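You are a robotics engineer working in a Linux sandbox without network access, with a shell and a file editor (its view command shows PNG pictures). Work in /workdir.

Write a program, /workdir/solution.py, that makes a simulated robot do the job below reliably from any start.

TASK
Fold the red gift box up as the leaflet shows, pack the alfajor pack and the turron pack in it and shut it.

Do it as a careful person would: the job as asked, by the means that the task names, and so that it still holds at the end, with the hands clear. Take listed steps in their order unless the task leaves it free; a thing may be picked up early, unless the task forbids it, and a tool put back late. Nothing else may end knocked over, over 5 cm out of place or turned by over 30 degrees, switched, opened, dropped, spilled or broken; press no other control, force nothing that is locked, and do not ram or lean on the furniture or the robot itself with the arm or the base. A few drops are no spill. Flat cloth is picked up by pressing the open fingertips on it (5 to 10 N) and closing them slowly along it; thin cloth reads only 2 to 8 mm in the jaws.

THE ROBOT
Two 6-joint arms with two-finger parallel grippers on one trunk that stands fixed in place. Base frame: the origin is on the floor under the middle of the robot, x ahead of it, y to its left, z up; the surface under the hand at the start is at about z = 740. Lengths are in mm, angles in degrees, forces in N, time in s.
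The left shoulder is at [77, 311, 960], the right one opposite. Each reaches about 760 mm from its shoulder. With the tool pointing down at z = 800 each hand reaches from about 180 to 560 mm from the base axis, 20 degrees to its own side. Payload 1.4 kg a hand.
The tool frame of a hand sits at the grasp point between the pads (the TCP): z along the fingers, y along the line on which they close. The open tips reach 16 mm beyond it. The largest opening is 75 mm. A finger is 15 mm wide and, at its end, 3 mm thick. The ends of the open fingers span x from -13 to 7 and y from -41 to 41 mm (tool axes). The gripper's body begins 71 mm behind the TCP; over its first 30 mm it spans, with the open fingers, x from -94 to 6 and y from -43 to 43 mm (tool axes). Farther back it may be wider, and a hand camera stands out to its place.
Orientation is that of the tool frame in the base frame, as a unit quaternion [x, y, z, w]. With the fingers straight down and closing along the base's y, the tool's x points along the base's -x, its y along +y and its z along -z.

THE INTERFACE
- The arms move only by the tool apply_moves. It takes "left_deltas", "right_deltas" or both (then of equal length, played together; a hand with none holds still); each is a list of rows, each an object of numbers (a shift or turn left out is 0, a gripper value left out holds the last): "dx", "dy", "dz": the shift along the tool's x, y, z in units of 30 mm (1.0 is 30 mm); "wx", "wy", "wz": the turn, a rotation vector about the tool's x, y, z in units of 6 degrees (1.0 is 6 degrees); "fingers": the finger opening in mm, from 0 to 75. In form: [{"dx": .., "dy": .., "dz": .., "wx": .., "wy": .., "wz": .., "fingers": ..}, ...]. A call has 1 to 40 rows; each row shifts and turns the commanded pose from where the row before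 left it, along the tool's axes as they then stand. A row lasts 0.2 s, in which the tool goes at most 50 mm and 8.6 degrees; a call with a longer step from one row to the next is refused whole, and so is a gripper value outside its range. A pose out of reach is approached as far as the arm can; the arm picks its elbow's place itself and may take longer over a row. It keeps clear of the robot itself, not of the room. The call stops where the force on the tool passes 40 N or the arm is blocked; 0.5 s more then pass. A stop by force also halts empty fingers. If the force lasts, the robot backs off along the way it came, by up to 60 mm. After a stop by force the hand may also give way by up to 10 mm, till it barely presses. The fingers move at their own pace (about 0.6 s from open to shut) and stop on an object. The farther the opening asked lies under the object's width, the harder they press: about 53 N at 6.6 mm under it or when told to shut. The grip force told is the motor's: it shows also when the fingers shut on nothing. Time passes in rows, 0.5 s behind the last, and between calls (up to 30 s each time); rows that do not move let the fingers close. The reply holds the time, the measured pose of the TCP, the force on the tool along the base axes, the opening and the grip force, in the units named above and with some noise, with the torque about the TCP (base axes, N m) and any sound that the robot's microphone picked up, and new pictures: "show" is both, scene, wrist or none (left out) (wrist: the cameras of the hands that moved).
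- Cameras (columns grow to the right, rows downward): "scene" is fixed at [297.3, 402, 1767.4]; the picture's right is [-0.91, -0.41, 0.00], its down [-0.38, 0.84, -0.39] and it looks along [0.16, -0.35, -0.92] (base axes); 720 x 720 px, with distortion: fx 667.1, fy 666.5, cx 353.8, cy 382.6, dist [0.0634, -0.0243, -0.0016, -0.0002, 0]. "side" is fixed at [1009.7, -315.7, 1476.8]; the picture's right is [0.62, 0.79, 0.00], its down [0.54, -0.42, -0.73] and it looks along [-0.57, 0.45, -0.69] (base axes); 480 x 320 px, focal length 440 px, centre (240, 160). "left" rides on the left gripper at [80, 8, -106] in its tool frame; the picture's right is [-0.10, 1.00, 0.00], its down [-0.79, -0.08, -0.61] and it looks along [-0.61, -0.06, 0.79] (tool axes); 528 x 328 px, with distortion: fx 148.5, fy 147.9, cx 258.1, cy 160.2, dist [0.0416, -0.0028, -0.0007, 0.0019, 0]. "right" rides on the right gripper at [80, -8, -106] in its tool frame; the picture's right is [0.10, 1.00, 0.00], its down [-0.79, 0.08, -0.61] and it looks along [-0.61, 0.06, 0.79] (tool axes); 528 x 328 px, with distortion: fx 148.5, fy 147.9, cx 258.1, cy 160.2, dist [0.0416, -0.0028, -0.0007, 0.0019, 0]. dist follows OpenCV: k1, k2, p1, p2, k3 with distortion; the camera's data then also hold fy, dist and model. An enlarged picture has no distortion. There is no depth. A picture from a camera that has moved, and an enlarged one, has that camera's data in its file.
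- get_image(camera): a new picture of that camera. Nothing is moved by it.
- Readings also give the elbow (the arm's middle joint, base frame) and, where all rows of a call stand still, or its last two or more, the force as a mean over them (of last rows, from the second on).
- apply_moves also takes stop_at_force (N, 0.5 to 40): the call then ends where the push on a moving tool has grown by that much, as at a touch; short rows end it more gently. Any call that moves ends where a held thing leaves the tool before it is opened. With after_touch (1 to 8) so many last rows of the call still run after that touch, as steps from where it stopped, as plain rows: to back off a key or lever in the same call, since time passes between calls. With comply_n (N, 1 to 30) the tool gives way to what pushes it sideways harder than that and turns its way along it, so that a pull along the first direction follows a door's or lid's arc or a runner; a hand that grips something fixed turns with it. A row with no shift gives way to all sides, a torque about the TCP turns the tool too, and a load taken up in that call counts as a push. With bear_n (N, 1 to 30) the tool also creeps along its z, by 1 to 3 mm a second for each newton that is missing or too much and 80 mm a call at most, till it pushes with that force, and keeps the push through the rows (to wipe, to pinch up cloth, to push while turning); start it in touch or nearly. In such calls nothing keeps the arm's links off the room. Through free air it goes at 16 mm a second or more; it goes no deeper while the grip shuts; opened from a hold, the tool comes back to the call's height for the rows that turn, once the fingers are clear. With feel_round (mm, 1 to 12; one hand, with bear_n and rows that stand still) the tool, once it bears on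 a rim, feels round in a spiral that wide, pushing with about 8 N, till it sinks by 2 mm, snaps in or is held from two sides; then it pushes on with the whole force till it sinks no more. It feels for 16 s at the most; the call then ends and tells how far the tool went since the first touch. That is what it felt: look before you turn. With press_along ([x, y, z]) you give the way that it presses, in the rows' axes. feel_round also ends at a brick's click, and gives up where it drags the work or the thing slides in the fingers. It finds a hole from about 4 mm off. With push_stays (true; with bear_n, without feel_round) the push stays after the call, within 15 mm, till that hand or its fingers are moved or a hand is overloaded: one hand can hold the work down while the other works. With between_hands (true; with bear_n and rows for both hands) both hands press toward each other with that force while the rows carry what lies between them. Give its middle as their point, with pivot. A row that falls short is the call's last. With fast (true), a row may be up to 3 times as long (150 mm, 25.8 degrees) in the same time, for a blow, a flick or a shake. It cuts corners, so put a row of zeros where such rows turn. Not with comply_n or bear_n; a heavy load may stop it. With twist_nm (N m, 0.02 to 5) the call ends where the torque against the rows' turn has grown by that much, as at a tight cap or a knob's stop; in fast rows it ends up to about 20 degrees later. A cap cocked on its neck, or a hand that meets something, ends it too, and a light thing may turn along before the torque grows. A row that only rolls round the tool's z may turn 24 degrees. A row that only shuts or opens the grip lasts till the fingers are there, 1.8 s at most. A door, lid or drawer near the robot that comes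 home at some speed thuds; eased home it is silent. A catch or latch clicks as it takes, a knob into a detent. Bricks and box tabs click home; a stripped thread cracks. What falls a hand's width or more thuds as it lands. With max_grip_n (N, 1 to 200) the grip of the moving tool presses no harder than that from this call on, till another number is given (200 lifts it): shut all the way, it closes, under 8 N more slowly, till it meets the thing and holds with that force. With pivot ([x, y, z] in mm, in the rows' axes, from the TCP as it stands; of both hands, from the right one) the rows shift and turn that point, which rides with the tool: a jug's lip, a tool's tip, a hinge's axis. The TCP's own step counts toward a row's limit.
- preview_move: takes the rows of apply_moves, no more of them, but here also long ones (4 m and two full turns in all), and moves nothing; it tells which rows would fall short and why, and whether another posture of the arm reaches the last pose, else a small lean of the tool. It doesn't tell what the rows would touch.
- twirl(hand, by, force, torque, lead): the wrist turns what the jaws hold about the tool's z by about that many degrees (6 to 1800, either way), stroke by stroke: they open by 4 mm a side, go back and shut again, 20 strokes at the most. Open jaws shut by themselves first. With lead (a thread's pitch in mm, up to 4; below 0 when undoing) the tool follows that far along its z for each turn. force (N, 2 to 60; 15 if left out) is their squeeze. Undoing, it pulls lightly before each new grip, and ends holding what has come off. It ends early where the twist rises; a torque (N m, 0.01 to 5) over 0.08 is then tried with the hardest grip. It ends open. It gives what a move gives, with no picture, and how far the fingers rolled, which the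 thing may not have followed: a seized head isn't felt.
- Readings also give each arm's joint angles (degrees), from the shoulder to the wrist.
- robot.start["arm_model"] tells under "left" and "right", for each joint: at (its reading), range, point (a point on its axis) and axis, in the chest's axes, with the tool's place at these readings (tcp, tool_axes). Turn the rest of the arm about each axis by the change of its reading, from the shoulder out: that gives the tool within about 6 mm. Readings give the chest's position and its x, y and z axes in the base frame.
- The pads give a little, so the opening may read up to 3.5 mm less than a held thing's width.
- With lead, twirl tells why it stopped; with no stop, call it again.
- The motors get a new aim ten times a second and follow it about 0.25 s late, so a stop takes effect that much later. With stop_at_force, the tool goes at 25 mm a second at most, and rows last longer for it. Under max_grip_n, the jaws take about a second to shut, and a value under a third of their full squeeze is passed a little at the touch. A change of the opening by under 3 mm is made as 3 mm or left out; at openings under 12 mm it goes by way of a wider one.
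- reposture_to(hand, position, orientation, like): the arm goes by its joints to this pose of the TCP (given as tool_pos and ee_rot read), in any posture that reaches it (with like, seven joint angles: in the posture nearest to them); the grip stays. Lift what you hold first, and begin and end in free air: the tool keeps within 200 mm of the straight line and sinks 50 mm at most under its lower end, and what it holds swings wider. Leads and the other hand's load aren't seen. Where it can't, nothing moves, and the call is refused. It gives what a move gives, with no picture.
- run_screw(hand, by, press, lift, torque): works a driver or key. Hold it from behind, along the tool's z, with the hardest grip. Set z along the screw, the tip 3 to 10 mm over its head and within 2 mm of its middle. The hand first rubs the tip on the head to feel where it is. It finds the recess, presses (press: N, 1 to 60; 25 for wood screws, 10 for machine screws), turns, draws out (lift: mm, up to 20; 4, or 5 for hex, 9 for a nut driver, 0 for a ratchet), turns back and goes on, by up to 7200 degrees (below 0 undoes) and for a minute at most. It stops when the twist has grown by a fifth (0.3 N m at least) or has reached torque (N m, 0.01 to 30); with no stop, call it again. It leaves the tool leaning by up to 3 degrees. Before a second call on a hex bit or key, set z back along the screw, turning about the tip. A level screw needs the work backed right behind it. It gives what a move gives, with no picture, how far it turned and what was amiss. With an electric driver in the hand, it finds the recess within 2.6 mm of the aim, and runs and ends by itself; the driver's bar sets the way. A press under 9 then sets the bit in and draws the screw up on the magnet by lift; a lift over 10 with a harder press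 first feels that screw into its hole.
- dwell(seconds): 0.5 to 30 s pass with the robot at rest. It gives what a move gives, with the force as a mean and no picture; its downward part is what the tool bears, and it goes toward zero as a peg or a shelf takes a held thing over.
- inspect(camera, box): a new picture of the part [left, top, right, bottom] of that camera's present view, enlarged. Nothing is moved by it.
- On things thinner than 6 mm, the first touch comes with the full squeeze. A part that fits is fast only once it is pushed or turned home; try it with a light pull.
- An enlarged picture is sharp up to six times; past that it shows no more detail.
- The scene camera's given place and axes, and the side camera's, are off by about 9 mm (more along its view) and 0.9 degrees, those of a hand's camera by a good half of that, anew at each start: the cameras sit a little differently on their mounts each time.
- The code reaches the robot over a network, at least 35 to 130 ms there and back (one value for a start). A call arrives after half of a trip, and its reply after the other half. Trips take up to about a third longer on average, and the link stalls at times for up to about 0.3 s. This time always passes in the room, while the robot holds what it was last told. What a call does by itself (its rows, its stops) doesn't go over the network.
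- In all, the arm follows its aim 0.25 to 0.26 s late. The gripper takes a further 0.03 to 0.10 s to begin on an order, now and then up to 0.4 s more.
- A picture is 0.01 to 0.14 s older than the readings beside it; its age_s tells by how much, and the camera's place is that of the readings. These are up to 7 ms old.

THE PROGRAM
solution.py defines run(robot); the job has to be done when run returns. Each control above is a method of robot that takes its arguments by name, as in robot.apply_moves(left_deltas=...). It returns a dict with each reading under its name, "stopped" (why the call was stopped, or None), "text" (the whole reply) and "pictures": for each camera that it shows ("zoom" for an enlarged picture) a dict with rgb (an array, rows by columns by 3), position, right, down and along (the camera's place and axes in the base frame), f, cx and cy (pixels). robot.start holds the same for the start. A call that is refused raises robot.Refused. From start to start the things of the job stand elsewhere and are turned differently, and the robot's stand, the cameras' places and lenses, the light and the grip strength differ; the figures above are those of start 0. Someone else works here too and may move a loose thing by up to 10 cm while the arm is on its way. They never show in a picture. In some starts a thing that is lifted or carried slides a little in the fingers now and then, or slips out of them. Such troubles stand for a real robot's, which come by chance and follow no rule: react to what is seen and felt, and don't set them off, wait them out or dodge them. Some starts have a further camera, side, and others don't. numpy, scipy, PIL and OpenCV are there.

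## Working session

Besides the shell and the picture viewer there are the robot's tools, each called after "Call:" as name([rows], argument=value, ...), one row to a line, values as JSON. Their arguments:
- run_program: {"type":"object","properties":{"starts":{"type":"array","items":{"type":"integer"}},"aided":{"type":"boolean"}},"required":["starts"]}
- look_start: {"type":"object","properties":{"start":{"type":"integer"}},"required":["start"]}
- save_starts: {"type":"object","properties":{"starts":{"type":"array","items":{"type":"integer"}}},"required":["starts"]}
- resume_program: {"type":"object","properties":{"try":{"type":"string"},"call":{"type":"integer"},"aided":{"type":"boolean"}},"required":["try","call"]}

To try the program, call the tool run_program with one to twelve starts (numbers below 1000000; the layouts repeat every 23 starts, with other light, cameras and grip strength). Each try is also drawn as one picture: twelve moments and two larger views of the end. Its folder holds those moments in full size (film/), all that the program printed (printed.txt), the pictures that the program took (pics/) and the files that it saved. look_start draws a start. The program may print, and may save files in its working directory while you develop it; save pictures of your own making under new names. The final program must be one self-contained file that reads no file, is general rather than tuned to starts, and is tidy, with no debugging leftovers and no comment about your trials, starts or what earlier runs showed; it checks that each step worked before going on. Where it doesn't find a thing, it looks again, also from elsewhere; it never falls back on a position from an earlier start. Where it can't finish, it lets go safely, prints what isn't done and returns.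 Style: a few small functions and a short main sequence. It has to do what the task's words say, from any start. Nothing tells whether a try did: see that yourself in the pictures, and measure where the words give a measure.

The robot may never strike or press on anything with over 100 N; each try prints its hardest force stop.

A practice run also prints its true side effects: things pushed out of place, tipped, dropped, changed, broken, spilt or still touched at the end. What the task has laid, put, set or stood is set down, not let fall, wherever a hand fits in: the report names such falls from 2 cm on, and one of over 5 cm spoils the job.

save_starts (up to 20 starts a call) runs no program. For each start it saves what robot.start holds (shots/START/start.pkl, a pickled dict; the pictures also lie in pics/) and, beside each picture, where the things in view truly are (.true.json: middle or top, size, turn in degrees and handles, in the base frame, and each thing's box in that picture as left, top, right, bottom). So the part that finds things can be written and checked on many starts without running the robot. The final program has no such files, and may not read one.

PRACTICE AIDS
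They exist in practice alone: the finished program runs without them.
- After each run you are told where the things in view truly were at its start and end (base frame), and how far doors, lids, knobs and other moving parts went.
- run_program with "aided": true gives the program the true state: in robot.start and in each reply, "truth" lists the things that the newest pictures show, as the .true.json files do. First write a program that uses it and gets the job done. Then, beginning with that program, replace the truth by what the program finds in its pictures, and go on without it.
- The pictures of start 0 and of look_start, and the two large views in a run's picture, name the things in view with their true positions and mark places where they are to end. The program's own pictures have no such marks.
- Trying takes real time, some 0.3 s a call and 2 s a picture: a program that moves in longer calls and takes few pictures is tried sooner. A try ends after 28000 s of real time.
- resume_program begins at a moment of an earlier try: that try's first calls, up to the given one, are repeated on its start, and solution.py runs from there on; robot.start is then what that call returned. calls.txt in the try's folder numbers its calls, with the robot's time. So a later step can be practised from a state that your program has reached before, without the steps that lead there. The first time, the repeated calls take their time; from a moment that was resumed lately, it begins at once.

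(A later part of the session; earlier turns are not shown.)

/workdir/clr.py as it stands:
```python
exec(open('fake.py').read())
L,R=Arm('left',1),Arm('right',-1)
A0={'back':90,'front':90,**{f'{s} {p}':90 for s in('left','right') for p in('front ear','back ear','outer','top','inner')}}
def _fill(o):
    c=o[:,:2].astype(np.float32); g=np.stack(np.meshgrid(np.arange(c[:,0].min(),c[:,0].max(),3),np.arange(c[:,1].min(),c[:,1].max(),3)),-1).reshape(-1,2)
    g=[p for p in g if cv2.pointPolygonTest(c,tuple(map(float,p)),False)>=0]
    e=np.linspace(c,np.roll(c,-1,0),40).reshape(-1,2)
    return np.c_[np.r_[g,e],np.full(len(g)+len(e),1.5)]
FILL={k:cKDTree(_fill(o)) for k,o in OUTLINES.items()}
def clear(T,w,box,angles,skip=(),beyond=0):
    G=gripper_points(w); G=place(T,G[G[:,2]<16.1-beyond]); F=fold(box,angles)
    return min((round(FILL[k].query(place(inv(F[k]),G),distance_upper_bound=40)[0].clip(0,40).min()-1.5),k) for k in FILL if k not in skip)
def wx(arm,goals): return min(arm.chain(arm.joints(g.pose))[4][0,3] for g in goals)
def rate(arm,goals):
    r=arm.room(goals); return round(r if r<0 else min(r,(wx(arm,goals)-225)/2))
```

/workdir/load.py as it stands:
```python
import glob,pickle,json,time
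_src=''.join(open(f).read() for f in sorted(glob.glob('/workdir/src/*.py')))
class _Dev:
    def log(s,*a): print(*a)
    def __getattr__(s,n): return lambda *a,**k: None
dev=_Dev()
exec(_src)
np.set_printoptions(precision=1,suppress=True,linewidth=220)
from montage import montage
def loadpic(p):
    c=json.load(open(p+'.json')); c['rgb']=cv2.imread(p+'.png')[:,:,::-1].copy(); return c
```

```bash
cd /workdir && cat src/f_pack.py src/g_lid.py src/z_main.py src/dev.py build.py lg.sh 2>/dev/null
```

```text
# ---------------------------------------------------------------- packing

def move_box_over(job):
    job.loose = ["lid"]
    by_front_wall(job, lambda: (sliding(job.box, station(job, 115, 110))[1::2], []), 0.5)
    park(job, job.rig.left)


def find_pack(job, name):
    """A pack's top, as the scene camera has it, or else the right hand's camera from a few places over the table."""
    rig, arm = job.rig, job.rig.right
    score, top = find_label(rig.scene_view(), name, pose((450, -100, TABLE + 28)), 380)
    dev.log("  scene label", name, round(score, 2), top[:3, 3], round(yaw_of(top)))  #D
    for spot in product((400, 530), (-330, -190, -60), [TABLE + 28]):
        if score < 0.62:
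            rig.move({arm: [viewpoint(arm, spot + 20 * Z, 10, 0, 0)]}, FAST)
            score, top = find_label(rig.hand_view(arm), name, pose(spot), 90)
            dev.log("  hand label", name, round(score, 2), top[:3, 3], round(yaw_of(top)))  #D
    if score < 0.62:
        raise Failed(f"the {name} is not to be seen")
    return top


def astride(top, fingers, lift=0, ahead=0):
    """The fingers on both sides of a pack whose top has this pose, pointing down and along its x."""
    return Goal(top @ tool((ahead - 2, 0, lift - 12.5), (sin(38), 0, -cos(38)), X), fingers)


def pick_pack(job, name):
    rig, arm = job.rig, job.rig.right
    top = find_pack(job, name)
    for _ in range(4):
        top = max((top, top @ pose(turn=180 * Z)), key=lambda way: arm.room([astride(way, 72), astride(way, 72, 65, 30)]))
        rig.move({arm: within_reach(arm, ([astride(top, 72, lift, ahead) for lift in (high, 65)] for high in (110, 65) for ahead in (30, 0)), 3)}, FAST)
        score, seen = find_label(rig.hand_view(arm), name, top, 110)
        dev.log("  close label", name, round(score, 2), seen[:3, 3], round(yaw_of(seen)))  #D
        if score < 0.55:
            raise Failed(f"the {name} is no longer to be seen")
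        top, before = seen @ pose(turn=180 * Z * (seen[:3, 0] @ top[:3, 0] < 0)), top
        if np.linalg.norm(step(before, top), axis=1).max() < 20:
            rig.move({arm: [astride(top, 72, lift) for lift in (30, 0, 0)]})
            rig.move({arm: [astride(top, 0)]}, max_grip_n=20)
            if not 43 < arm.opening < 52:
                raise Failed(f"the {name} is not between the fingers")
            return top
    raise Failed(f"the {name} does not stay in its place")


def packed(job, x):
    """Whether something hides the red floor at this place, where the walls let the scene camera look in."""
    view = job.rig.scene_view()
    eye = place(inv(job.box), view.pose[:3, 3])
    spots = np.array([*product(range(x - 16, x + 17, 4), range(-40, 51, 5), [CARD + 20])], float)
    at_rim = spots + (eye - spots) * 45 / (eye[2] - CARD - 20)
    spots = spots[(abs(at_rim[:, :2]) < (82, 54)).all(1)]
    dev.log("  packed", len(spots), np.percentile(sample(view.warm, view.project(place(job.box, spots))), (25, 50, 75)) * 100)  #D
    return np.median(sample(view.warm, view.project(place(job.box, spots)))) < 0.33


def put_pack(job, name, x):
    """Lay the pack across the box with its end against the back wall, which leaves room for the flap at the front."""
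    rig, arm = job.rig, job.rig.right

    def at(x, y, height, fingers=None):
        return astride(job.box @ pose((x, y, CARD + 20), 90 * Z), fingers, height)

    park(job, *rig.arms)
    top = pick_pack(job, name)
    try:
        rig.move({arm: [astride(top, 0, 40)]})
        locate(job, [], job.loose)
        rig.move({arm: [at(170, -50, 85), at(x, -30, 85)]})
        locate(job, [arm], job.loose)
        rig.move({arm: [at(x, -15, 80), at(x, 8, 73), at(x, 8, 45), at(x, 14, 20), at(x, 13, -1)]}, 15)
    except (Failed, rig.robot.Refused):
        if arm.opening > 40:
            rig.move({arm: [Goal(resting(arm.true(), 0, 95)), astride(top, 0, 40), astride(top, 0, 5), astride(top, 0)]})
        raise
    rig.move({arm: [at(x, 13, -1, 55), at(x, 13, -1), at(x, 3, 85), at(170, -50, 100)]}, holding=False, max_grip_n=200)
    park(job, arm)
    locate(job, [], job.loose)
    if not packed(job, x):
        raise Failed(f"the {name} is not in its place in the box")


def pack_alfajor(job):
    put_pack(job, "alfajor", -31)


def pack_turron(job):
    put_pack(job, "turron", 31)


# ---------------------------------------------------------------- the lid

def panel_at(job, panel, angle, lid=0):
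    return fold(job.box, {**job.angles, "lid": lid, panel: angle})[panel]


def fold_flap(job):
    arm = job.rig.right

    def on_flap(angle, fingers=0, back=0):
        return Goal(panel_at(job, "flap", angle) @ tool((48 + back, 269, CARD / 2), -X, Y), fingers)

    park(job, job.rig.left)
    hover(job, lambda: {arm: on_flap(0, 50)}, 55, [arm])
    job.rig.move({arm: [Goal(raised(on_flap(0).pose, 45)), on_flap(0, 50), on_flap(0)]})
    if arm.opening < 1:
        raise Failed("the flap is not between the fingers")
    crease(job, arm, [*map(on_flap, range(15, 106, 15))], [on_flap(85), on_flap(62), on_flap(62, 24), on_flap(62, 24, 45)], 5)
    job.angles["flap"] = 60


def fold_wings(job):
    """Both at once, so that the box is not turned; they go past the right angle in turns, to keep the wrists apart."""
    rig = job.rig

    def on_wing(arm, angle, fingers=0, lift=0, slope=16):
        s = outward(arm)
        grip = tool((s * 113, 190, CARD / 2), (-s * cos(slope), -sin(slope), 0), Y)
        return Goal(panel_at(job, arm.name + " wing", angle) @ pose(lift * Y) @ grip, fingers)

    def both(*stages, **options):
        rig.move({arm: [on_wing(arm, *stage) for stage in stages] for arm in rig.arms}, **options)

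    hover(job, lambda: {arm: on_wing(arm, 0, 44, 0, 28) for arm in rig.arms}, 60, rig.arms)
    both((0, 44, 50, 28), (0, 44, 0, 28))
    both((0, 0, 0, 28), max_grip_n=15)
    if min(arm.opening for arm in rig.arms) < 1:
        raise Failed("a wing is not between the fingers")
    both((15, 0, 0, 24), (30, 0, 0, 19), (45,), (60,), (78,))
    for ahead in rig.arms:
        rig.move({arm: [on_wing(arm, angle if arm is ahead else 184 - angle) for angle in (92, 106)] for arm in rig.arms})
        dev.zoom(job.rig, job.box[:3, 3], 200)  #D
        rig.wait(4)
    both((75,), (60,), (60, 20), (60, 20, 55, 25), max_grip_n=200)
    job.angles.update({"left wing": 60, "right wing": 60})


def lead_wings_in(job):
    """With a fingertip of each hand behind the lid and the other on a wing, tip the lid till the wings are between the side walls."""
    rig = job.rig

    def fork(arm, out, gap, fingers, lid=0, lift=0):
        s = outward(arm)
        return Goal(panel_at(job, "lid", lid) @ tool((s * out, 204 + lift, fingers / 2 - gap), (-s * cos(33), -sin(33), 0), Y), fingers)

    def forks(*stages):
        rig.move({arm: [fork(arm, *stage) for stage in stages] for arm in rig.arms}, 12, holding=False)

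    hover(job, lambda: {arm: fork(arm, 126, 8, 47) for arm in rig.arms}, 45, rig.arms)
    forks((126, 8, 47, 0, 30), (126, 8, 47), (93, 7, 47), (69, 4, 38))
    dev.zoom(job.rig, job.box[:3, 3], 200)  #D
    forks(*((69, 0, 34, lid) for lid in range(9, 55, 9)))
    dev.zoom(job.rig, job.box[:3, 3], 200)  #D
    rig.wait(6)
    forks((69, 0, 34, 46), (69, 4, 38, 38), (105, 8, 42, 38), (115, 8, 42, 20, 70))
    job.angles.update({"lid": 29, "left wing": 85, "right wing": 85})
    job.loose = []
    dev.zoom(job.rig, job.box[:3, 3], 200)  #D


def side_look(job):
    """Measure the lid and its flap, which the right hand's camera sees in profile."""
    arm = job.rig.right
    locate(job)
    job.rig.move({arm: [Goal(job.box @ tool((190, 0, 110), (-cos(33), 0.3, -sin(33)), Z), 75)]}, FAST)
    views, free = [job.rig.hand_view(arm)], ["lid", "flap"]
    _, job.angles, points = fit_box(views, job.box, match_angles(views, job.box, job.angles, free), free, 2, (5, 3, 2))
    dev.log("  side look", points, {k: round(job.angles[k]) for k in free})  #D


def shut_lid(job):
    """One fingertip bends the flap in while the other, behind the lid, brings that down and at last presses it home."""
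    arm = job.rig.left

    def fork(lid, flap, reach, force=0):
        behind = pushing(lid, 80, 0)
        ahead = np.array(pushing(lid + flap, reach, 0)[:2]) + 114.8 * np.array([cos(lid), sin(lid)])
        rise, run = ahead - behind[:2]
        span = np.hypot(rise, run) - 4
        return Touch(*ahead, max(0, np.degrees(np.arctan2(-rise, run))), (-force * sin(lid), force * cos(lid)), span, -span / 2 - 2)

    def on_lid(lid, fingers, force):
        return pushing(lid, 80, 6, force)._replace(fingers=fingers, aside=fingers / 2 + 2)

    def plan():
        return across(job, arm, "lid", 0, [
            [fork(29, 45, 40), *(fork(29, flap, 40) for flap in (60, 75, 90, 105, 120))],
            [fork(35, 118, 40, 3), fork(43, 118, 40, 3), fork(52, 118, 40, 2), fork(60, 118, 38, 1), fork(67, 114, 31, 1), fork(74, 108, 23, 1)],
            [on_lid(75, 46, 3), on_lid(75, 75, 3), on_lid(84, 75, 4), on_lid(92, 75, 9)]])

    side_look(job)
    hover(job, lambda: {arm: plan()[0][0]}, 30, [arm])
    bend, tuck, shut = plan()
    job.rig.move({arm: bend}, 10, holding=False)
    dev.snap(job.rig, "right")  #D
    job.rig.move({arm: tuck}, 4, holding=False)
    dev.snap(job.rig, "right")  #D
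    job.rig.move({arm: shut}, SLOW, holding=False)
    job.rig.wait(6)
    job.rig.move({arm: [Goal(raised(shut[-1].pose, by)) for by in (6, 60)]})
    job.angles.update(lid=90, flap=90)
    park(job, arm)
    side_look(job)
    park(job, job.rig.right)
    dev.zoom(job.rig, job.box[:3, 3], 200)  #D
    if min(job.angles["lid"], job.angles["flap"]) < 82:
        raise Failed("the lid is not shut")


# ---------------------------------------------------------------- the job

def clear_hands(job):
    """Open the hands, draw them back along their fingers and park them."""
    rig = job.rig
    rig.move({arm: [Goal(arm.true(), min(75, arm.opening + 15))] for arm in rig.arms}, max_grip_n=200)
    for arm in rig.arms:
        rig.move({arm: within_reach(arm, [[Goal(arm.true() @ pose(-back * Z))] for back in (60, 30, 0)], 1)})
        park(job, arm)


def attempt(job, action, tries=3):
    """Do a step, and begin it anew if it goes wrong. Returns what went wrong last, if it never worked."""
    for _ in range(tries):
        try:
            return action(job)
        except (Failed, job.rig.robot.Refused) as trouble:
            dev.log("FAILED", action.__name__, trouble)  #D
            reason = str(trouble)
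            if action.__name__ not in dev.retry: return reason  #D
            clear_hands(job)
            if job.box is not None:
                locate(job, [], job.loose, 180)
    return reason


def run(robot):
    robot = dev.wrap(robot)  #D
    job = Job(robot)
    steps = [("finding the box", survey),
             ("calibrating the arms", learn_arms),
             ("laying out the box", lay_out),
             ("loosening the front wall", loosen_front),
             ("loosening the tuck flap", loosen_flap),
             ("raising the back wall", raise_back_wall),
             ("raising the front wall", raise_front_wall),
             ("turning the box", turn_box),
             ("folding the left ears", fold_left_ears),
             ("folding the right ears", fold_right_ears),
             ("closing the right side", close_right_side),
             ("closing the left side", close_left_side),
             ("moving the box over", move_box_over),
             ("packing the alfajor", pack_alfajor),
             ("packing the turron", pack_turron),
             ("folding the tuck flap", fold_flap),
             ("folding the wings", fold_wings),
             ("leading the wings in", lead_wings_in),
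             ("shutting the lid", shut_lid)]
    steps = dev.begin(job, [(f.__name__, f) for _, f in steps])  #D
    for done, (name, action) in enumerate(steps):
        dev.save(name, job)  #D
        trouble = attempt(job, action)
        if trouble:
            print(f"Stopped while {name}: {trouble}. Not done: {', '.join(name for name, _ in steps[done:])}.")
            return
    dev.save("end", job)  #D
"""build.py [final] [last=<step name>] [state.pkl ...]"""
import sys,glob
args=sys.argv[1:]
src=''.join(open(f).read() for f in sorted(glob.glob('src/*.py')))
if 'final' in args:
    out=''.join(l for l in src.splitlines(True) if not l.rstrip().endswith('#D'))
else:
    last=next((a[5:] for a in args if a.startswith('last=')),None)
    states=[open(a,'rb').read() for a in args if a.endswith('.pkl')]
    retry=next((a[6:] for a in args if a.startswith('retry=')),'loosen_front loosen_flap')
    if retry=='all': retry=' '.join(l[4:].split('(')[0] for l in src.splitlines() if l.startswith('def '))
    first=next((a[6:] for a in args if a.startswith('first=')),None)
    out=f'FIRST={first!r}\n'+f'RETRY={retry!r}\nLAST={last!r}\nSTATES={states!r}\n'+open('dev.py').read()+src
open('solution.py','w').write(out); compile(out,'solution.py','exec'); print(len(out.splitlines()),'lines')
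#!/bin/bash
# lg.sh [grep-v pattern]: log of the newest run dir
d=$(ls -d /workdir/runs/* | tail -1); echo $d $(date +%T); grep -v -E "${1:-^$}" $d/log.txt | cut -c1-${W:-230} | sed -E "s/  */ /g; s/ (LBe|LFe|RBe|RFe|Linner|Louter|Ltop|Rinner|Router|Rtop|back|front)=(8[7-9]|9[0-2])${KEEP}//g"
```

```bash
cd /workdir && cat src/b_vis.py
```

```text
# ---------------------------------------------------------------- seeing

class View:
    """A picture with its camera's lens and stated pose."""

    def __init__(self, picture):
        self.rgb = cv2.GaussianBlur(np.asarray(picture["rgb"], np.float32), (0, 0), 0.6)
        r, g, b = np.moveaxis(self.rgb, 2, 0)
        self.red = (r - g) / (r + g + 20)
        self.warm = (r - b) / (r + b + 20)
        self.card = np.where(self.red > 0.28, 1.0, np.where(self.red > 0.03, -1.0, 0.0))  # 0 where the grey robot may hide it
        self.focal = np.array([picture["f"], picture.get("fy", picture["f"])])
        self.centre = np.array([picture["cx"], picture["cy"]])
        self.dist = picture.get("dist", np.zeros(5))
        self.pose = pose(picture["position"])
        self.pose[:3, :3] = Rotation.from_matrix(np.c_[picture["right"], picture["down"], picture["along"]]).as_matrix()

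    def project(self, points):
        d = (np.asarray(points, float) - self.pose[:3, 3]) @ self.pose[:3, :3]
        x, y = np.moveaxis(d[..., :2] / np.maximum(d[..., 2:], 1), -1, 0)
        k1, k2, p1, p2, k3 = self.dist
        r2 = np.minimum(x * x + y * y, 6)
        k = 1 + k1 * r2 + k2 * r2 ** 2 + k3 * r2 ** 3
        bent = [x * k + 2 * p1 * x * y + p2 * (r2 + 2 * x * x), y * k + p1 * (r2 + 2 * y * y) + 2 * p2 * x * y]
        return self.centre + self.focal * np.stack(bent, -1)

    def cover(self, frames):
        """The pixels that the card would cover."""
        mask = np.zeros(self.red.shape, np.float32)
        for name, outline in OUTLINES.items():
            ring = np.linspace(outline, np.roll(outline, -1, 0), 6, axis=1).reshape(-1, 3)
            pixels = np.clip(self.project(face(self, frames[name], ring)), -2000, 2000)
            cv2.fillPoly(mask, [np.int32(pixels * 16)], 1, shift=4)
        return mask


def sample(image, pixels):
    return map_coordinates(image, [pixels[..., 1], pixels[..., 0]], order=1, cval=np.nan)


def face(view, frame, points):
    """Points of a panel, on the face that the camera sees."""
    normal = frame[:3, 2]
    return place(frame, points) + normal * CARD / 2 * np.sign((view.pose[:3, 3] - place(frame, points[0])) @ normal)


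def rim_points(outline, spacing=5):
    """Points along a panel's edges, each with the way along the edge and the way out of the panel."""
    rows = []
    for a, b in zip(outline, np.roll(outline, -1, 0)):
        along, out = unit(b - a), np.cross(unit(b - a), Z)
        out *= np.sign(out @ (a - outline.mean(0)))
        rows += [(a + along * s, along, out) for s in np.arange(3, np.linalg.norm(b - a) - 2.9, spacing)]
    return np.array(rows)


RIMS = {name: rim_points(outline) for name, outline in OUTLINES.items()}


def rim_pixels(view, frames, shift=None):
    """The picture's places of all rim points; shift moves them a millimetre along (1) or out of (2) their edge."""
    return view.project(np.concatenate(
        [face(view, frames[name], rim[:, 0] + (rim[:, shift] if shift else 0)) for name, rim in RIMS.items()]))


def find_edges(view, frames, reach):
    """For the rim points on the card's silhouette: where red ends, looking across the edge by reach pixels."""
    at = rim_pixels(view, frames)
    across = (rim_pixels(view, frames, 1) - at)[:, ::-1] * (1, -1)
    across /= np.linalg.norm(across, axis=1, keepdims=True) + 1e-9
    across *= np.sign(((rim_pixels(view, frames, 2) - at) * across).sum(1, keepdims=True))
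    cover = view.cover(frames)
    free = (sample(cover, at + 2.5 * across) < 0.2) & (sample(cover, at + 5 * across) < 0.2)
    offsets = np.arange(-reach - 2, reach + 2.1, 0.5)
    line = at[:, None] + offsets[:, None] * across[:, None]
    red, warm = sample(view.red, line), sample(view.warm, line)
    drop = np.nan_to_num(red[:, :-8] - red[:, 8:]) * (red[:, :-8] > 0.25) * (red[:, 8:] < 0.25) * (warm[:, 8:] > 0.06)
    window = drop.argmax(1)[:, None] + np.arange(8)
    slope = np.take_along_axis(np.nan_to_num(red[:, :-1] - red[:, 1:]), window, 1).clip(1e-4) ** 2
    found = ((offsets[window] + 0.25) * slope).sum(1) / slope.sum(1)
    return at + found[:, None] * across, across, free & (drop.max(1) > 0.15)


def fit_edges(views, model, x, spread, reaches=(14, 7, 3, 2)):
    """Adjust x, held near its start by spread, till the card's outline fits the views.

    model(x) gives the panels' frames and may set the views' poses. Returns x and the edge points that fit in each view.
    """
    def misses(x):
        frames = model(x)
        return [((rim_pixels(view, frames) - at) * across).sum(1)[ok] for view, (at, across, ok) in zip(views, edges)]

    start = np.array(x, float)
    for reach in reaches:
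        frames = model(x)
        edges = [find_edges(view, frames, reach) for view in views]
        soft = reach / 5

        def cost(x):
            miss = np.concatenate(misses(x))
            return np.r_[np.sign(miss) * soft * np.sqrt(np.log1p((miss / soft) ** 2)), (x - start) / spread]

        x = least_squares(cost, x, x_scale=spread, max_nfev=12).x
    return x, [int((abs(miss) < 1).sum()) for miss in misses(x)]


GRID = 4.0
PLAN = np.stack(np.meshgrid(np.arange(0, 1000, GRID), np.arange(-600, 700, GRID), indexing="ij"), -1)


def from_above(view, image, height=0):
    """The image laid out over PLAN, at a height above the table."""
    return sample(image, view.project(np.dstack([PLAN, np.full(PLAN.shape[:2], TABLE + height)])))


def best_match(evidence, outlines_at, yaws):
    """The pose on the table at which some outlines hold the most evidence; outlines_at(yaw) gives them about the origin."""
    best = (-np.inf, None)
    for yaw in yaws:
        shape = np.zeros((201, 201), np.float32)
        for outline in outlines_at(yaw):
            cv2.fillPoly(shape, [np.int32(outline[:, 1::-1] / GRID + 100.5)], 1)
        score = fftconvolve(evidence, shape[::-1, ::-1], "same")
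        if score.max() > best[0]:
            best = (score.max(), on_table(*PLAN[np.unravel_index(score.argmax(), score.shape)], yaw))
    return best[1]


def match_box(view, near, angles, yaws):
    """Roughly where the box stands, from the red that a view shows; near is a first guess, for the perspective."""
    def outlines_at(yaw):
        frames, eye = fold(on_table(*near[:2, 3], yaw), angles), view.pose[:3, 3]
        rays = [place(frames[name], outline) - eye for name, outline in OUTLINES.items()]
        return [eye + ray * (TABLE - eye[2]) / ray[:, 2:] - near[:3, 3] for ray in rays]

    return best_match(np.nan_to_num(from_above(view, view.card)), outlines_at, yaws)


def match_angles(views, box, angles, free):
    """Roughly how far the free creases are bent, from the red that the views show."""
    def merit(name, angle):
        frames = fold(box, {**angles, name: angle})
        return sum((view.cover(frames) * view.card).sum() for view in views) - 2 * abs(angle - angles.get(name, 0))

    for name in free:
        angles = {**angles, name: max(range(0, 121, 4), key=lambda angle: merit(name, angle))}
    return angles


def find_blank(view):
    """The flat blank's pose as this view has it, and the camera's true pose beside it."""
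    box = match_box(view, on_table(0, 0, 0), {}, range(0, 360, 4))
    frames, stated = fold(box, {}), view.pose

    def model(x):
        view.pose = stated @ pose(x[:3], x[3:])
        return frames

    _, (points,) = fit_edges([view], model, np.zeros(6), np.array([30, 30, 30, 6, 6, 6]))
    seen, view.pose = view.pose, stated
    return (box, seen) if points > 80 else (None, None)


def free_room(view, box):
    """The bare table round the flat blank: its near edge (x), its far end (x) and its right end (y)."""
    card = cv2.dilate(np.uint8(from_above(view, view.cover(fold(box, {}))) > 0), np.ones((5, 5)))
    shades = [np.log(from_above(view, view.rgb[..., colour]) + 15) for colour in (0, 2)]
    edges = np.uint8((sum(np.hypot(*np.gradient(shade)) for shade in shades) > 0.13) & (card == 0))
    lines = cv2.morphologyEx(cv2.dilate(edges, np.ones((2, 1))), cv2.MORPH_OPEN, np.ones((1, 16)))
    things = cv2.morphologyEx(cv2.morphologyEx(edges, cv2.MORPH_CLOSE, np.ones((5, 5))), cv2.MORPH_OPEN,
                              cv2.getStructuringElement(cv2.MORPH_ELLIPSE, (17, 17)))
    xs, ys = PLAN[:, 0, 0], PLAN[0, :, 1]
    x, y, _ = place(box, (0, 50, 0))
    near = max(xs[(xs < 350) & (cv2.dilate(lines, np.ones((5, 1)))[:, abs(ys) < 380].sum(1) > 75)], default=x - 150)
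    far = min(xs[(xs > near + 400) & (edges[:, abs(ys - 170) < 220].sum(1) > 8)], default=near + 450)
    right = max(ys[(ys < y - 130) & things[(xs > near + 60) & (xs < far - 80)].any(0)], default=y - 250)
    return near, far, right


def draw_label(ground, bars, rings=()):
    """A pack's top, a pixel to the millimetre, with its print as bars (two corners and a colour) and rings."""
    def pixel(x, y):
        return int(4 * x + 210), int(4 * y + 96)

    label = np.full((192, 420, 3), ground, np.float32)
    for a, b, colour in bars:
        cv2.rectangle(label, pixel(*a), pixel(*b), colour, -1)
    for ring in rings:
        cv2.circle(label, pixel(*ring), 37, (205, 198, 197), -1)
        cv2.circle(label, pixel(*ring), 37, (170, 115, 65), 7)
    return cv2.GaussianBlur(cv2.resize(label, (105, 48), interpolation=cv2.INTER_AREA), (0, 0), 1)


LABELS = {
    "alfajor": draw_label((200, 187, 165), [((-46, 6.5), (45, 17.7), (160, 138, 115)), ((26, -17), (46, -10), (160, 140, 118))],
                          [(x, -9.5) for x in (-36.3, -14, 8.5)]),
    "turron": draw_label((65, 25, 90), [((-46, 4.4), (45, 19.4), (115, 75, 112)), ((25.5, -17.4), (46.7, -11), (115, 75, 112)),
                                        ((-46, -19.9), (19.3, -0.4), (178, 125, 62))]),
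}


def match_label(view, name, near, reach, yaws, grid=1):
    """How well a pack's label matches at best, and its pose there: in the plane of near, within reach of it, turned by one of the yaws."""
    label = cv2.resize(LABELS[name], None, fx=1 / grid, fy=1 / grid, interpolation=cv2.INTER_AREA)
    steps = np.arange(-reach - 60, reach + 60.1, grid)
    pixels = np.float32(view.project(place(near, np.stack(np.meshgrid(steps, steps, [0]), -1)[:, :, 0])))
    flat = cv2.remap(view.rgb, pixels, None, cv2.INTER_LINEAR)
    flat += np.random.default_rng(0).normal(0, 2, flat.shape)  # so that blank places match nothing
    middle, best = (len(steps) - 1) / 2, (-1, near)
    for yaw in yaws:
        turned = cv2.warpAffine(flat, cv2.getRotationMatrix2D((middle, middle), yaw, 1), flat.shape[:2], borderMode=cv2.BORDER_REFLECT)
        _, score, _, corner = cv2.minMaxLoc(cv2.matchTemplate(turned, label, cv2.TM_CCOEFF_NORMED))
        if score > best[0]:
            shift = grid * (corner + (np.array(label.shape[1::-1]) - 1) / 2 - middle)
            best = (score, near @ pose(turn=yaw * Z) @ pose((*shift, 0)))
    return best


def find_label(view, name, near, reach):
    """The match and the pose of a pack's top, at any turn, lying on the board or on the table."""
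    _, rough = match_label(view, name, near, reach, range(0, 360, 6), 2)
    return max((match_label(view, name, raised(rough, TABLE + top - rough[2, 3]), 20, range(-5, 6)) for top in (28, 20)), key=lambda fit: fit[0])
```

```bash
cd /workdir && cat dev.py fake.py t29.py t28.py
```

```text
# dev-only helper, pasted in front of the program by build.py
import json as _json, pickle as _pickle, time as _time, numpy as _np
_np.set_printoptions(precision=1,suppress=True,linewidth=220)
def short(k): return k.replace(' wall','').replace('wall ','').replace('left ','L').replace('right ','R').replace('front ear','Fe').replace('back ear','Be').replace('lid wing','wing').replace('tuck ','')
class Dev:
    def __init__(s):
        s.f=open('log.txt','w'); s.calls=0; s.truth={}; s.clock=0; s.n=0; s.retry=RETRY
    def log(s,*a): print(f'[{s.calls} {s.clock:.0f}s]',*a,file=s.f,flush=True)
    def wrap(s,robot):
        class W:
            start=robot.start; Refused=robot.Refused
            def __getattr__(w,n):
                def f(**kw):
                    r=getattr(robot,n)(**kw); s.calls+=1; s.clock=r.get('clock',s.clock)
                    for t in r.get('truth') or []: s.truth[t['name'].replace('red gift box ','')]=dict(t,call=s.calls)
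                    for l in r['text'].split('\n'):
                        if any(k in l for k in('short','stopped','sound','click','heard','thud')): s.log('!!',l[:230])
                    return r
                return f
        return W()
    def moved(s,rig,paths,reply):
        for arm in paths:
            T=arm.true(force=arm.force); g=paths[arm][-1].pose
            s.log('   ',arm.name[0].upper(),'tip',place(T,(1,0,16)),'off',place(T,(1,0,16))-place(g,(1,0,16)),'F',arm.force,'w',arm.opening)
    def saw(s,reply):
        T={k:t for k,t in s.truth.items() if t['call']==s.calls}
        if T and any(abs(t.get('now',0))>0.9 for t in T.values()):
            b=T.get('red gift box')
            s.log('    truth',(b['centre'],b['yaw'],b['tilt']) if b else '',' '.join(f"{short(k)}={t['now']:.0f}" for k,t in sorted(T.items()) if abs(t.get('now',0))>1.9))
    def snap(s,rig,*cams):
        for c in cams: s.saw(rig.robot.get_image(camera=c))
    def zoom(s,rig,point,mm=160,cam='scene'):
        if cam not in rig.robot.start['pictures'] and cam not in s.cams: return
        v=s.cams[cam]; u,w=v.project(point); h=v.focal[0]*mm/_np.linalg.norm(point-v.pose[:3,3]); H,W=v.red.shape
        s.saw(rig.robot.inspect(camera=cam,box=[int(max(0,u-h)),int(max(0,w-h)),int(min(W,u+h)),int(min(H,w+h))]))
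    def save(s,name,job):
        rig=job.rig
        st=dict(calls=s.calls,name=name,scene=rig.scene_pose,arms=[{k:v for k,v in vars(a).items()} for a in rig.arms],job={k:v for k,v in vars(job).items() if k!='rig'},
                cams={k:{a:b for a,b in vars(v).items() if a not in('rgb','red','warm','card')}|{'shape':v.red.shape} for k,v in s.cams.items()})
        _pickle.dump(st,open(f'state_{name}.pkl','wb')); s.log('=== state before',name,'call',s.calls)
    def begin(s,job,steps):
        rig=job.rig; r=rig.robot.start
        s.cams={k:View(p) for k,p in (r.get('pictures') or {}).items() if k in('scene','side')}
        first=0
        if r['clock']>1:
            key=_np.r_[r['left_tool_pos'],r['right_tool_pos']]
            st=min((_pickle.loads(b) for b in STATES),key=lambda t:_np.linalg.norm(_np.r_[t['arms'][0]['read'][:3,3],t['arms'][1]['read'][:3,3]]-key))
            rig.scene_pose=st['scene']; s.calls=st['calls']
            for a,d in zip(rig.arms,st['arms']):
                vars(a).update(d)
                if 'drops' in d: a.drop=_np.median(a.__dict__.pop('drops') or [0])
            vars(job).update(st['job']); first=[n for n,_ in steps].index(FIRST or st['name'])
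            for k,d in st['cams'].items():
                v=View.__new__(View); vars(v).update(d); v.red=_np.zeros(d['shape']); s.cams[k]=v
        last=[n for n,_ in steps].index(LAST)+1 if LAST else len(steps)
        return steps[first:last]
dev=Dev()
# offline dry run: ideal robot; per call: joint room, wrist x, wrist gap, gripper gap, lowest body point, panels touched
exec(open('load.py').read())
from scipy.spatial import cKDTree
def _box(x0,x1,y0,y1,z0,z1,d=5):
    g=np.stack(np.meshgrid(*[np.linspace(a,b,max(2,int(abs(b-a)/d)+1)) for a,b in((x0,x1),(y0,y1),(z0,z1))],indexing='ij'),-1)
    m=np.ones(g.shape[:3],bool); m[1:-1,1:-1,1:-1]=False; return g[m]
_BODY=np.concatenate([_box(-95,7,-47,47,-86,-60),_box(75,101,-21,21,-134,-106),_box(-14,75,-4,4,-128,-120),
    np.array([(-44+30*cos(a),30*sin(a),z) for a in range(0,360,12) for z in range(-170,-86,6)])])
_ZS=np.arange(16,-60,-3.)
_FING=np.array([(x,y,z) for z in _ZS for x in np.linspace(np.interp(-z,(-16,35,50),(-5,-50,-95)),7,int(4+(16-z)/4)) for y in(0,np.interp(-z,(-16,10,50),(2.5,7.5,27)))])
def gripper_points(w):
    F=_FING.copy(); F[:,1]=np.minimum(47,F[:,1]+w/2); return np.concatenate([F,F*(1,-1,1),_BODY])
_SPH=np.array([(cos(a)*cos(b),sin(a)*cos(b),sin(b)) for a in range(0,360,15) for b in range(-75,76,15)])
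class Fake:
    class Refused(Exception): pass
    def __init__(s):
        s.T={}; s.w={'left':75,'right':75}; s.track=[]; s.t=0; s.n=0
        for h,sd in(('left',1),('right',-1)): s.T[h]=Arm(h,sd).parked().pose
        s.start=s.reply()
    def reply(s):
        r=dict(text='click' if s.low() else '',stopped=None,clock=s.t)
        for h in s.T:
            r[h+'_tool_pos']=s.T[h][:3,3]; r[h+'_ee_rot']=Rotation.from_matrix(s.T[h][:3,:3]).as_quat(); r[h+'_contact_force']=[0,0,0]; r[h+'_gripper_width']=max(s.w[h],s.held); r[h+'_grasp_force']=0
        return r
    held=2
    def low(s): return any(place(T,(1,0,16))[2]<757 for T in s.T.values())
    def apply_moves(s,fast=False,**kw):
        import inspect
        rows={h:kw[h+'_deltas'] for h in s.T if h+'_deltas' in kw}; s.n+=1
        who='/'.join(f.function for f in inspect.stack()[2:5][::-1] if f.function not in('trial','<module>'))+':'+''.join(h[0] for h in rows)
        for i in range(len(next(iter(rows.values())))):
            for h,R in rows.items():
                g=lambda *k: np.array([R[i].get(a,0) for a in k]); d,t=g('dx','dy','dz')*30,g('wx','wy','wz')*6
                assert np.linalg.norm(d)<(150 if fast else 50) and np.linalg.norm(t)<(25.8 if fast else 8.6),(d,t)
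                T0=s.T[h]; s.T[h]=s.T[h]@pose(d,t); s.w[h]=R[i].get('fingers',s.w[h]) if kw.get("max_grip_n",200)>15 or kw.get("max_grip_n")==3 else max(R[i].get('fingers',s.w[h]),s.hold(h))
            s.t+=.2; s.track.append((s.n,who,dict(s.T),dict(s.w),s.job.box,dict(s.job.angles)))
        s.t+=.5; return s.reply()
    def hold(s,h): return min(s.w[h],66)
    def dwell(s,seconds): s.t+=seconds; return s.reply()
def locate(job,arms=(),free=(),turn=0):
    for k in free: job.angles.setdefault(k,0)
    return 0
def side_look(job): job.rig.move({job.rig.right: [Goal(job.box @ tool((190, 0, 110), (-cos(33), 0.3, -sin(33)), Z), 75)]}, FAST)
dev.log=lambda *a:None
_press=press
def press(job,goals,height=CARD):
    d={a:a.drop for a in goals}; _press(job,goals,height)
    for a in goals: a.drop=0
def touched(P,box,angles):
    out=set()
    for name,F in fold(box,angles).items():
        if name is None: continue
        q=place(inv(F),P); q=q[abs(q[:,2]-1.5)<3]; c=OUTLINES[name][:,:2].astype(np.float32)
        q=q[(q[:,:2]>c.min(0)).all(1)&(q[:,:2]<c.max(0)).all(1)]
        if any(cv2.pointPolygonTest(c,(float(x),float(y)),False)>0 for x,y,_ in q): out.add(''.join(w[0] for w in name.split()[:-1]).upper()+name.split()[-1])
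    return out
def report(job,verbose=False):
    F=job.rig.robot; out={}; hits={}; names={}; last=None
    for n,who,T1,w,box,angles in F.track:
      for k in((.33,.67,1) if verbose and last else(1,)):
        T={h:last[h]@pose(*[k*v for v in step(last[h],T1[h])]) if last else T1[h] for h in T1}
        W={};G={};A={}
        for a in job.rig.arms:
            q=a.joints(T[a.name]); fr=a.chain(q); W[a.name]=np.linspace(fr[3][:3,3],fr[4][:3,3],5); G[a.name]=place(T[a.name],gripper_points(w[a.name]))
            A[a.name]=(np.concatenate([W[a.name][::2],np.linspace(fr[2][:3,3],fr[3][:3,3],6)])[:,None]+42*_SPH).reshape(-1,3)
        row=[min(np.minimum(a.joints(T[a.name])-LIMITS[0],LIMITS[1]-a.joints(T[a.name])).min() for a in job.rig.arms),
             min(W[h][-1,0] for h in W),min(G[h][G[h][:,2]<930][:,0].min(initial=300) for h in W),np.linalg.norm(W['left'][:,None]-W['right'][None],axis=2).min(),
             min(99,cKDTree(np.r_[G['left'][::3],A['left']]).query(np.r_[G['right'][::3],A['right']],distance_upper_bound=99)[0].min()),min(G[h][2*len(_FING):,2].min() for h in W)-TABLE]
        out[n]=np.minimum(out.get(n,1e9),row); names[n]=who
        if verbose:
            for h in W:
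                if h[0] in who.split(':')[1]: hits.setdefault(n,set()).update(h[0]+'.'+x for x in touched(np.r_[G[h][np.r_[_FING[:,2],_FING[:,2],_BODY[:,2]]<0],A[h]],box,angles))
      last=T1
    if verbose:
        for n,r in out.items():
            if verbose>1 or hits.get(n) or (r<(8,200,145,150,12,8)).any(): print('   ',n,names[n],r.round().astype(int),*sorted(hits.get(n,())))
    if not out: return ''
    A=np.array(list(out.values())); return f'{A.min(0).round().astype(int)} at {np.array(list(out))[A.argmin(0)]} t={F.t:.0f}'
def trial(box,angles,*steps,verbose=False,room=None):
    job=Job(Fake()); job.rig.robot.job=job; job.fail=''; job.box=box; job.angles=dict(angles); job.near,job.far,job.right=room or (box[0,3]-125,box[0,3]+245,box[1,3]-165)
    try:
        for s in steps: s(job)
    except Failed as e: job.fail=f'FAILED {s.__name__} {e}'
    job.rep=report(job,verbose>0 and verbose)
    if verbose>=0: print(box[:2,3],job.right,job.rep,job.fail)
    return job
exec(open('clr.py').read())
for x,y in((409,155),(473,90),(400,90)):
    trial(on_table(x,y,10),{'front':26,'flap':26},raise_back_wall,verbose=2)
trial(on_table(473,90,10),{},loosen_front,loosen_flap,verbose=1)
P=pickle.load(open('packs.pkl','rb'))
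for n,(b,d) in P.items():
    for k,(s,top) in d.items():
        if s>.6:
            r=[[round(R.room(astride(w,72,l,a))) for l,a in((0,0),(30,0),(70,-30),(70,30),(110,30))] for w in(top,top@pose(turn=180*Z))]; r=max(r)
            if min(r)<10: print(n,k,top[:2,3],round(yaw_of(top)),r)
exec(open('fake.py').read())
import sys,os
from multiprocessing import Pool
ROOM={0:(260,760,-128),1:(192,690,-180),2:(296,740,-100),3:(236,724,-24),4:(284,720,-10),5:(224,688,-120),6:(272,752,-252),7:(348,868,-152),8:(296,756,-216),9:(268,760,-110),10:(236,724,-70),11:(176,664,-112),12:(292,712,-124),13:(168,652,-228),14:(240,672,-136),15:(244,700,5),16:(304,780,-152),17:(188,655,-260),18:(280,736,-148),19:(236,696,-170),20:(244,744,-192),21:(336,792,-64),22:(152,620,-144)}
if not os.path.exists('packs.pkl'):
    P={}
    for n in range(23):
        st=pickle.load(open(f'shots/{n}/start.pkl','rb')); v=View(st['pictures']['scene']); box,v.pose=find_blank(v)
        P[n]=box,{k:find_label(v,k,pose((450,-100,TABLE+28)),380) for k in LABELS}
    pickle.dump(P,open('packs.pkl','wb'))
P=pickle.load(open('packs.pkl','rb'))
class V: pass
Rig.scene_view=lambda s:None; Rig.hand_view=lambda s,a:None
packed=lambda *a:True
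STEPS=eval(sys.argv[2]) if len(sys.argv)>2 else (lay_out,loosen_front,loosen_flap,raise_back_wall,raise_front_wall,turn_box,fold_left_ears,fold_right_ears,close_right_side,close_left_side,move_box_over,pack_alfajor,pack_turron,fold_flap,fold_wings,lead_wings_in,shut_lid)
Fake.hold=lambda s,h: 48 if s.pack else min(s.w[h],66)
def f(n):
    global find_label
    box,packs=P[n]
    good=[p for s,p in packs.values() if s>0.6] or [pose((430,-200,768),30*Z)]
    def find_label(view,name,near,reach): return 1,(packs[name][1] if packs[name][0]>0.6 else good[0])
    job=Job(Fake()); F=job.rig.robot; F.job=job; job.box=box; job.near,job.far,job.right=ROOM[n]; out=[]
    for s in STEPS:
        F.track=[]; F.pack='pack' in s.__name__; F.held=48 if F.pack else 2
        try: s(job)
        except Failed as e: out.append(f'FAILED {s.__name__} {e}'); break
        r=report(job); v=np.array(r[1:r.index(']')].split(),int) if r else np.full(6,999)
        if (v<(5,215,150,145,12,6)).any(): out.append(f'{s.__name__} {r[:r.index(" at")]}')
    return f'{n} t={F.t:.0f} '+'; '.join(out)
with Pool(2) as p: print('\n'.join(p.map(f,eval(sys.argv[1]))))
```

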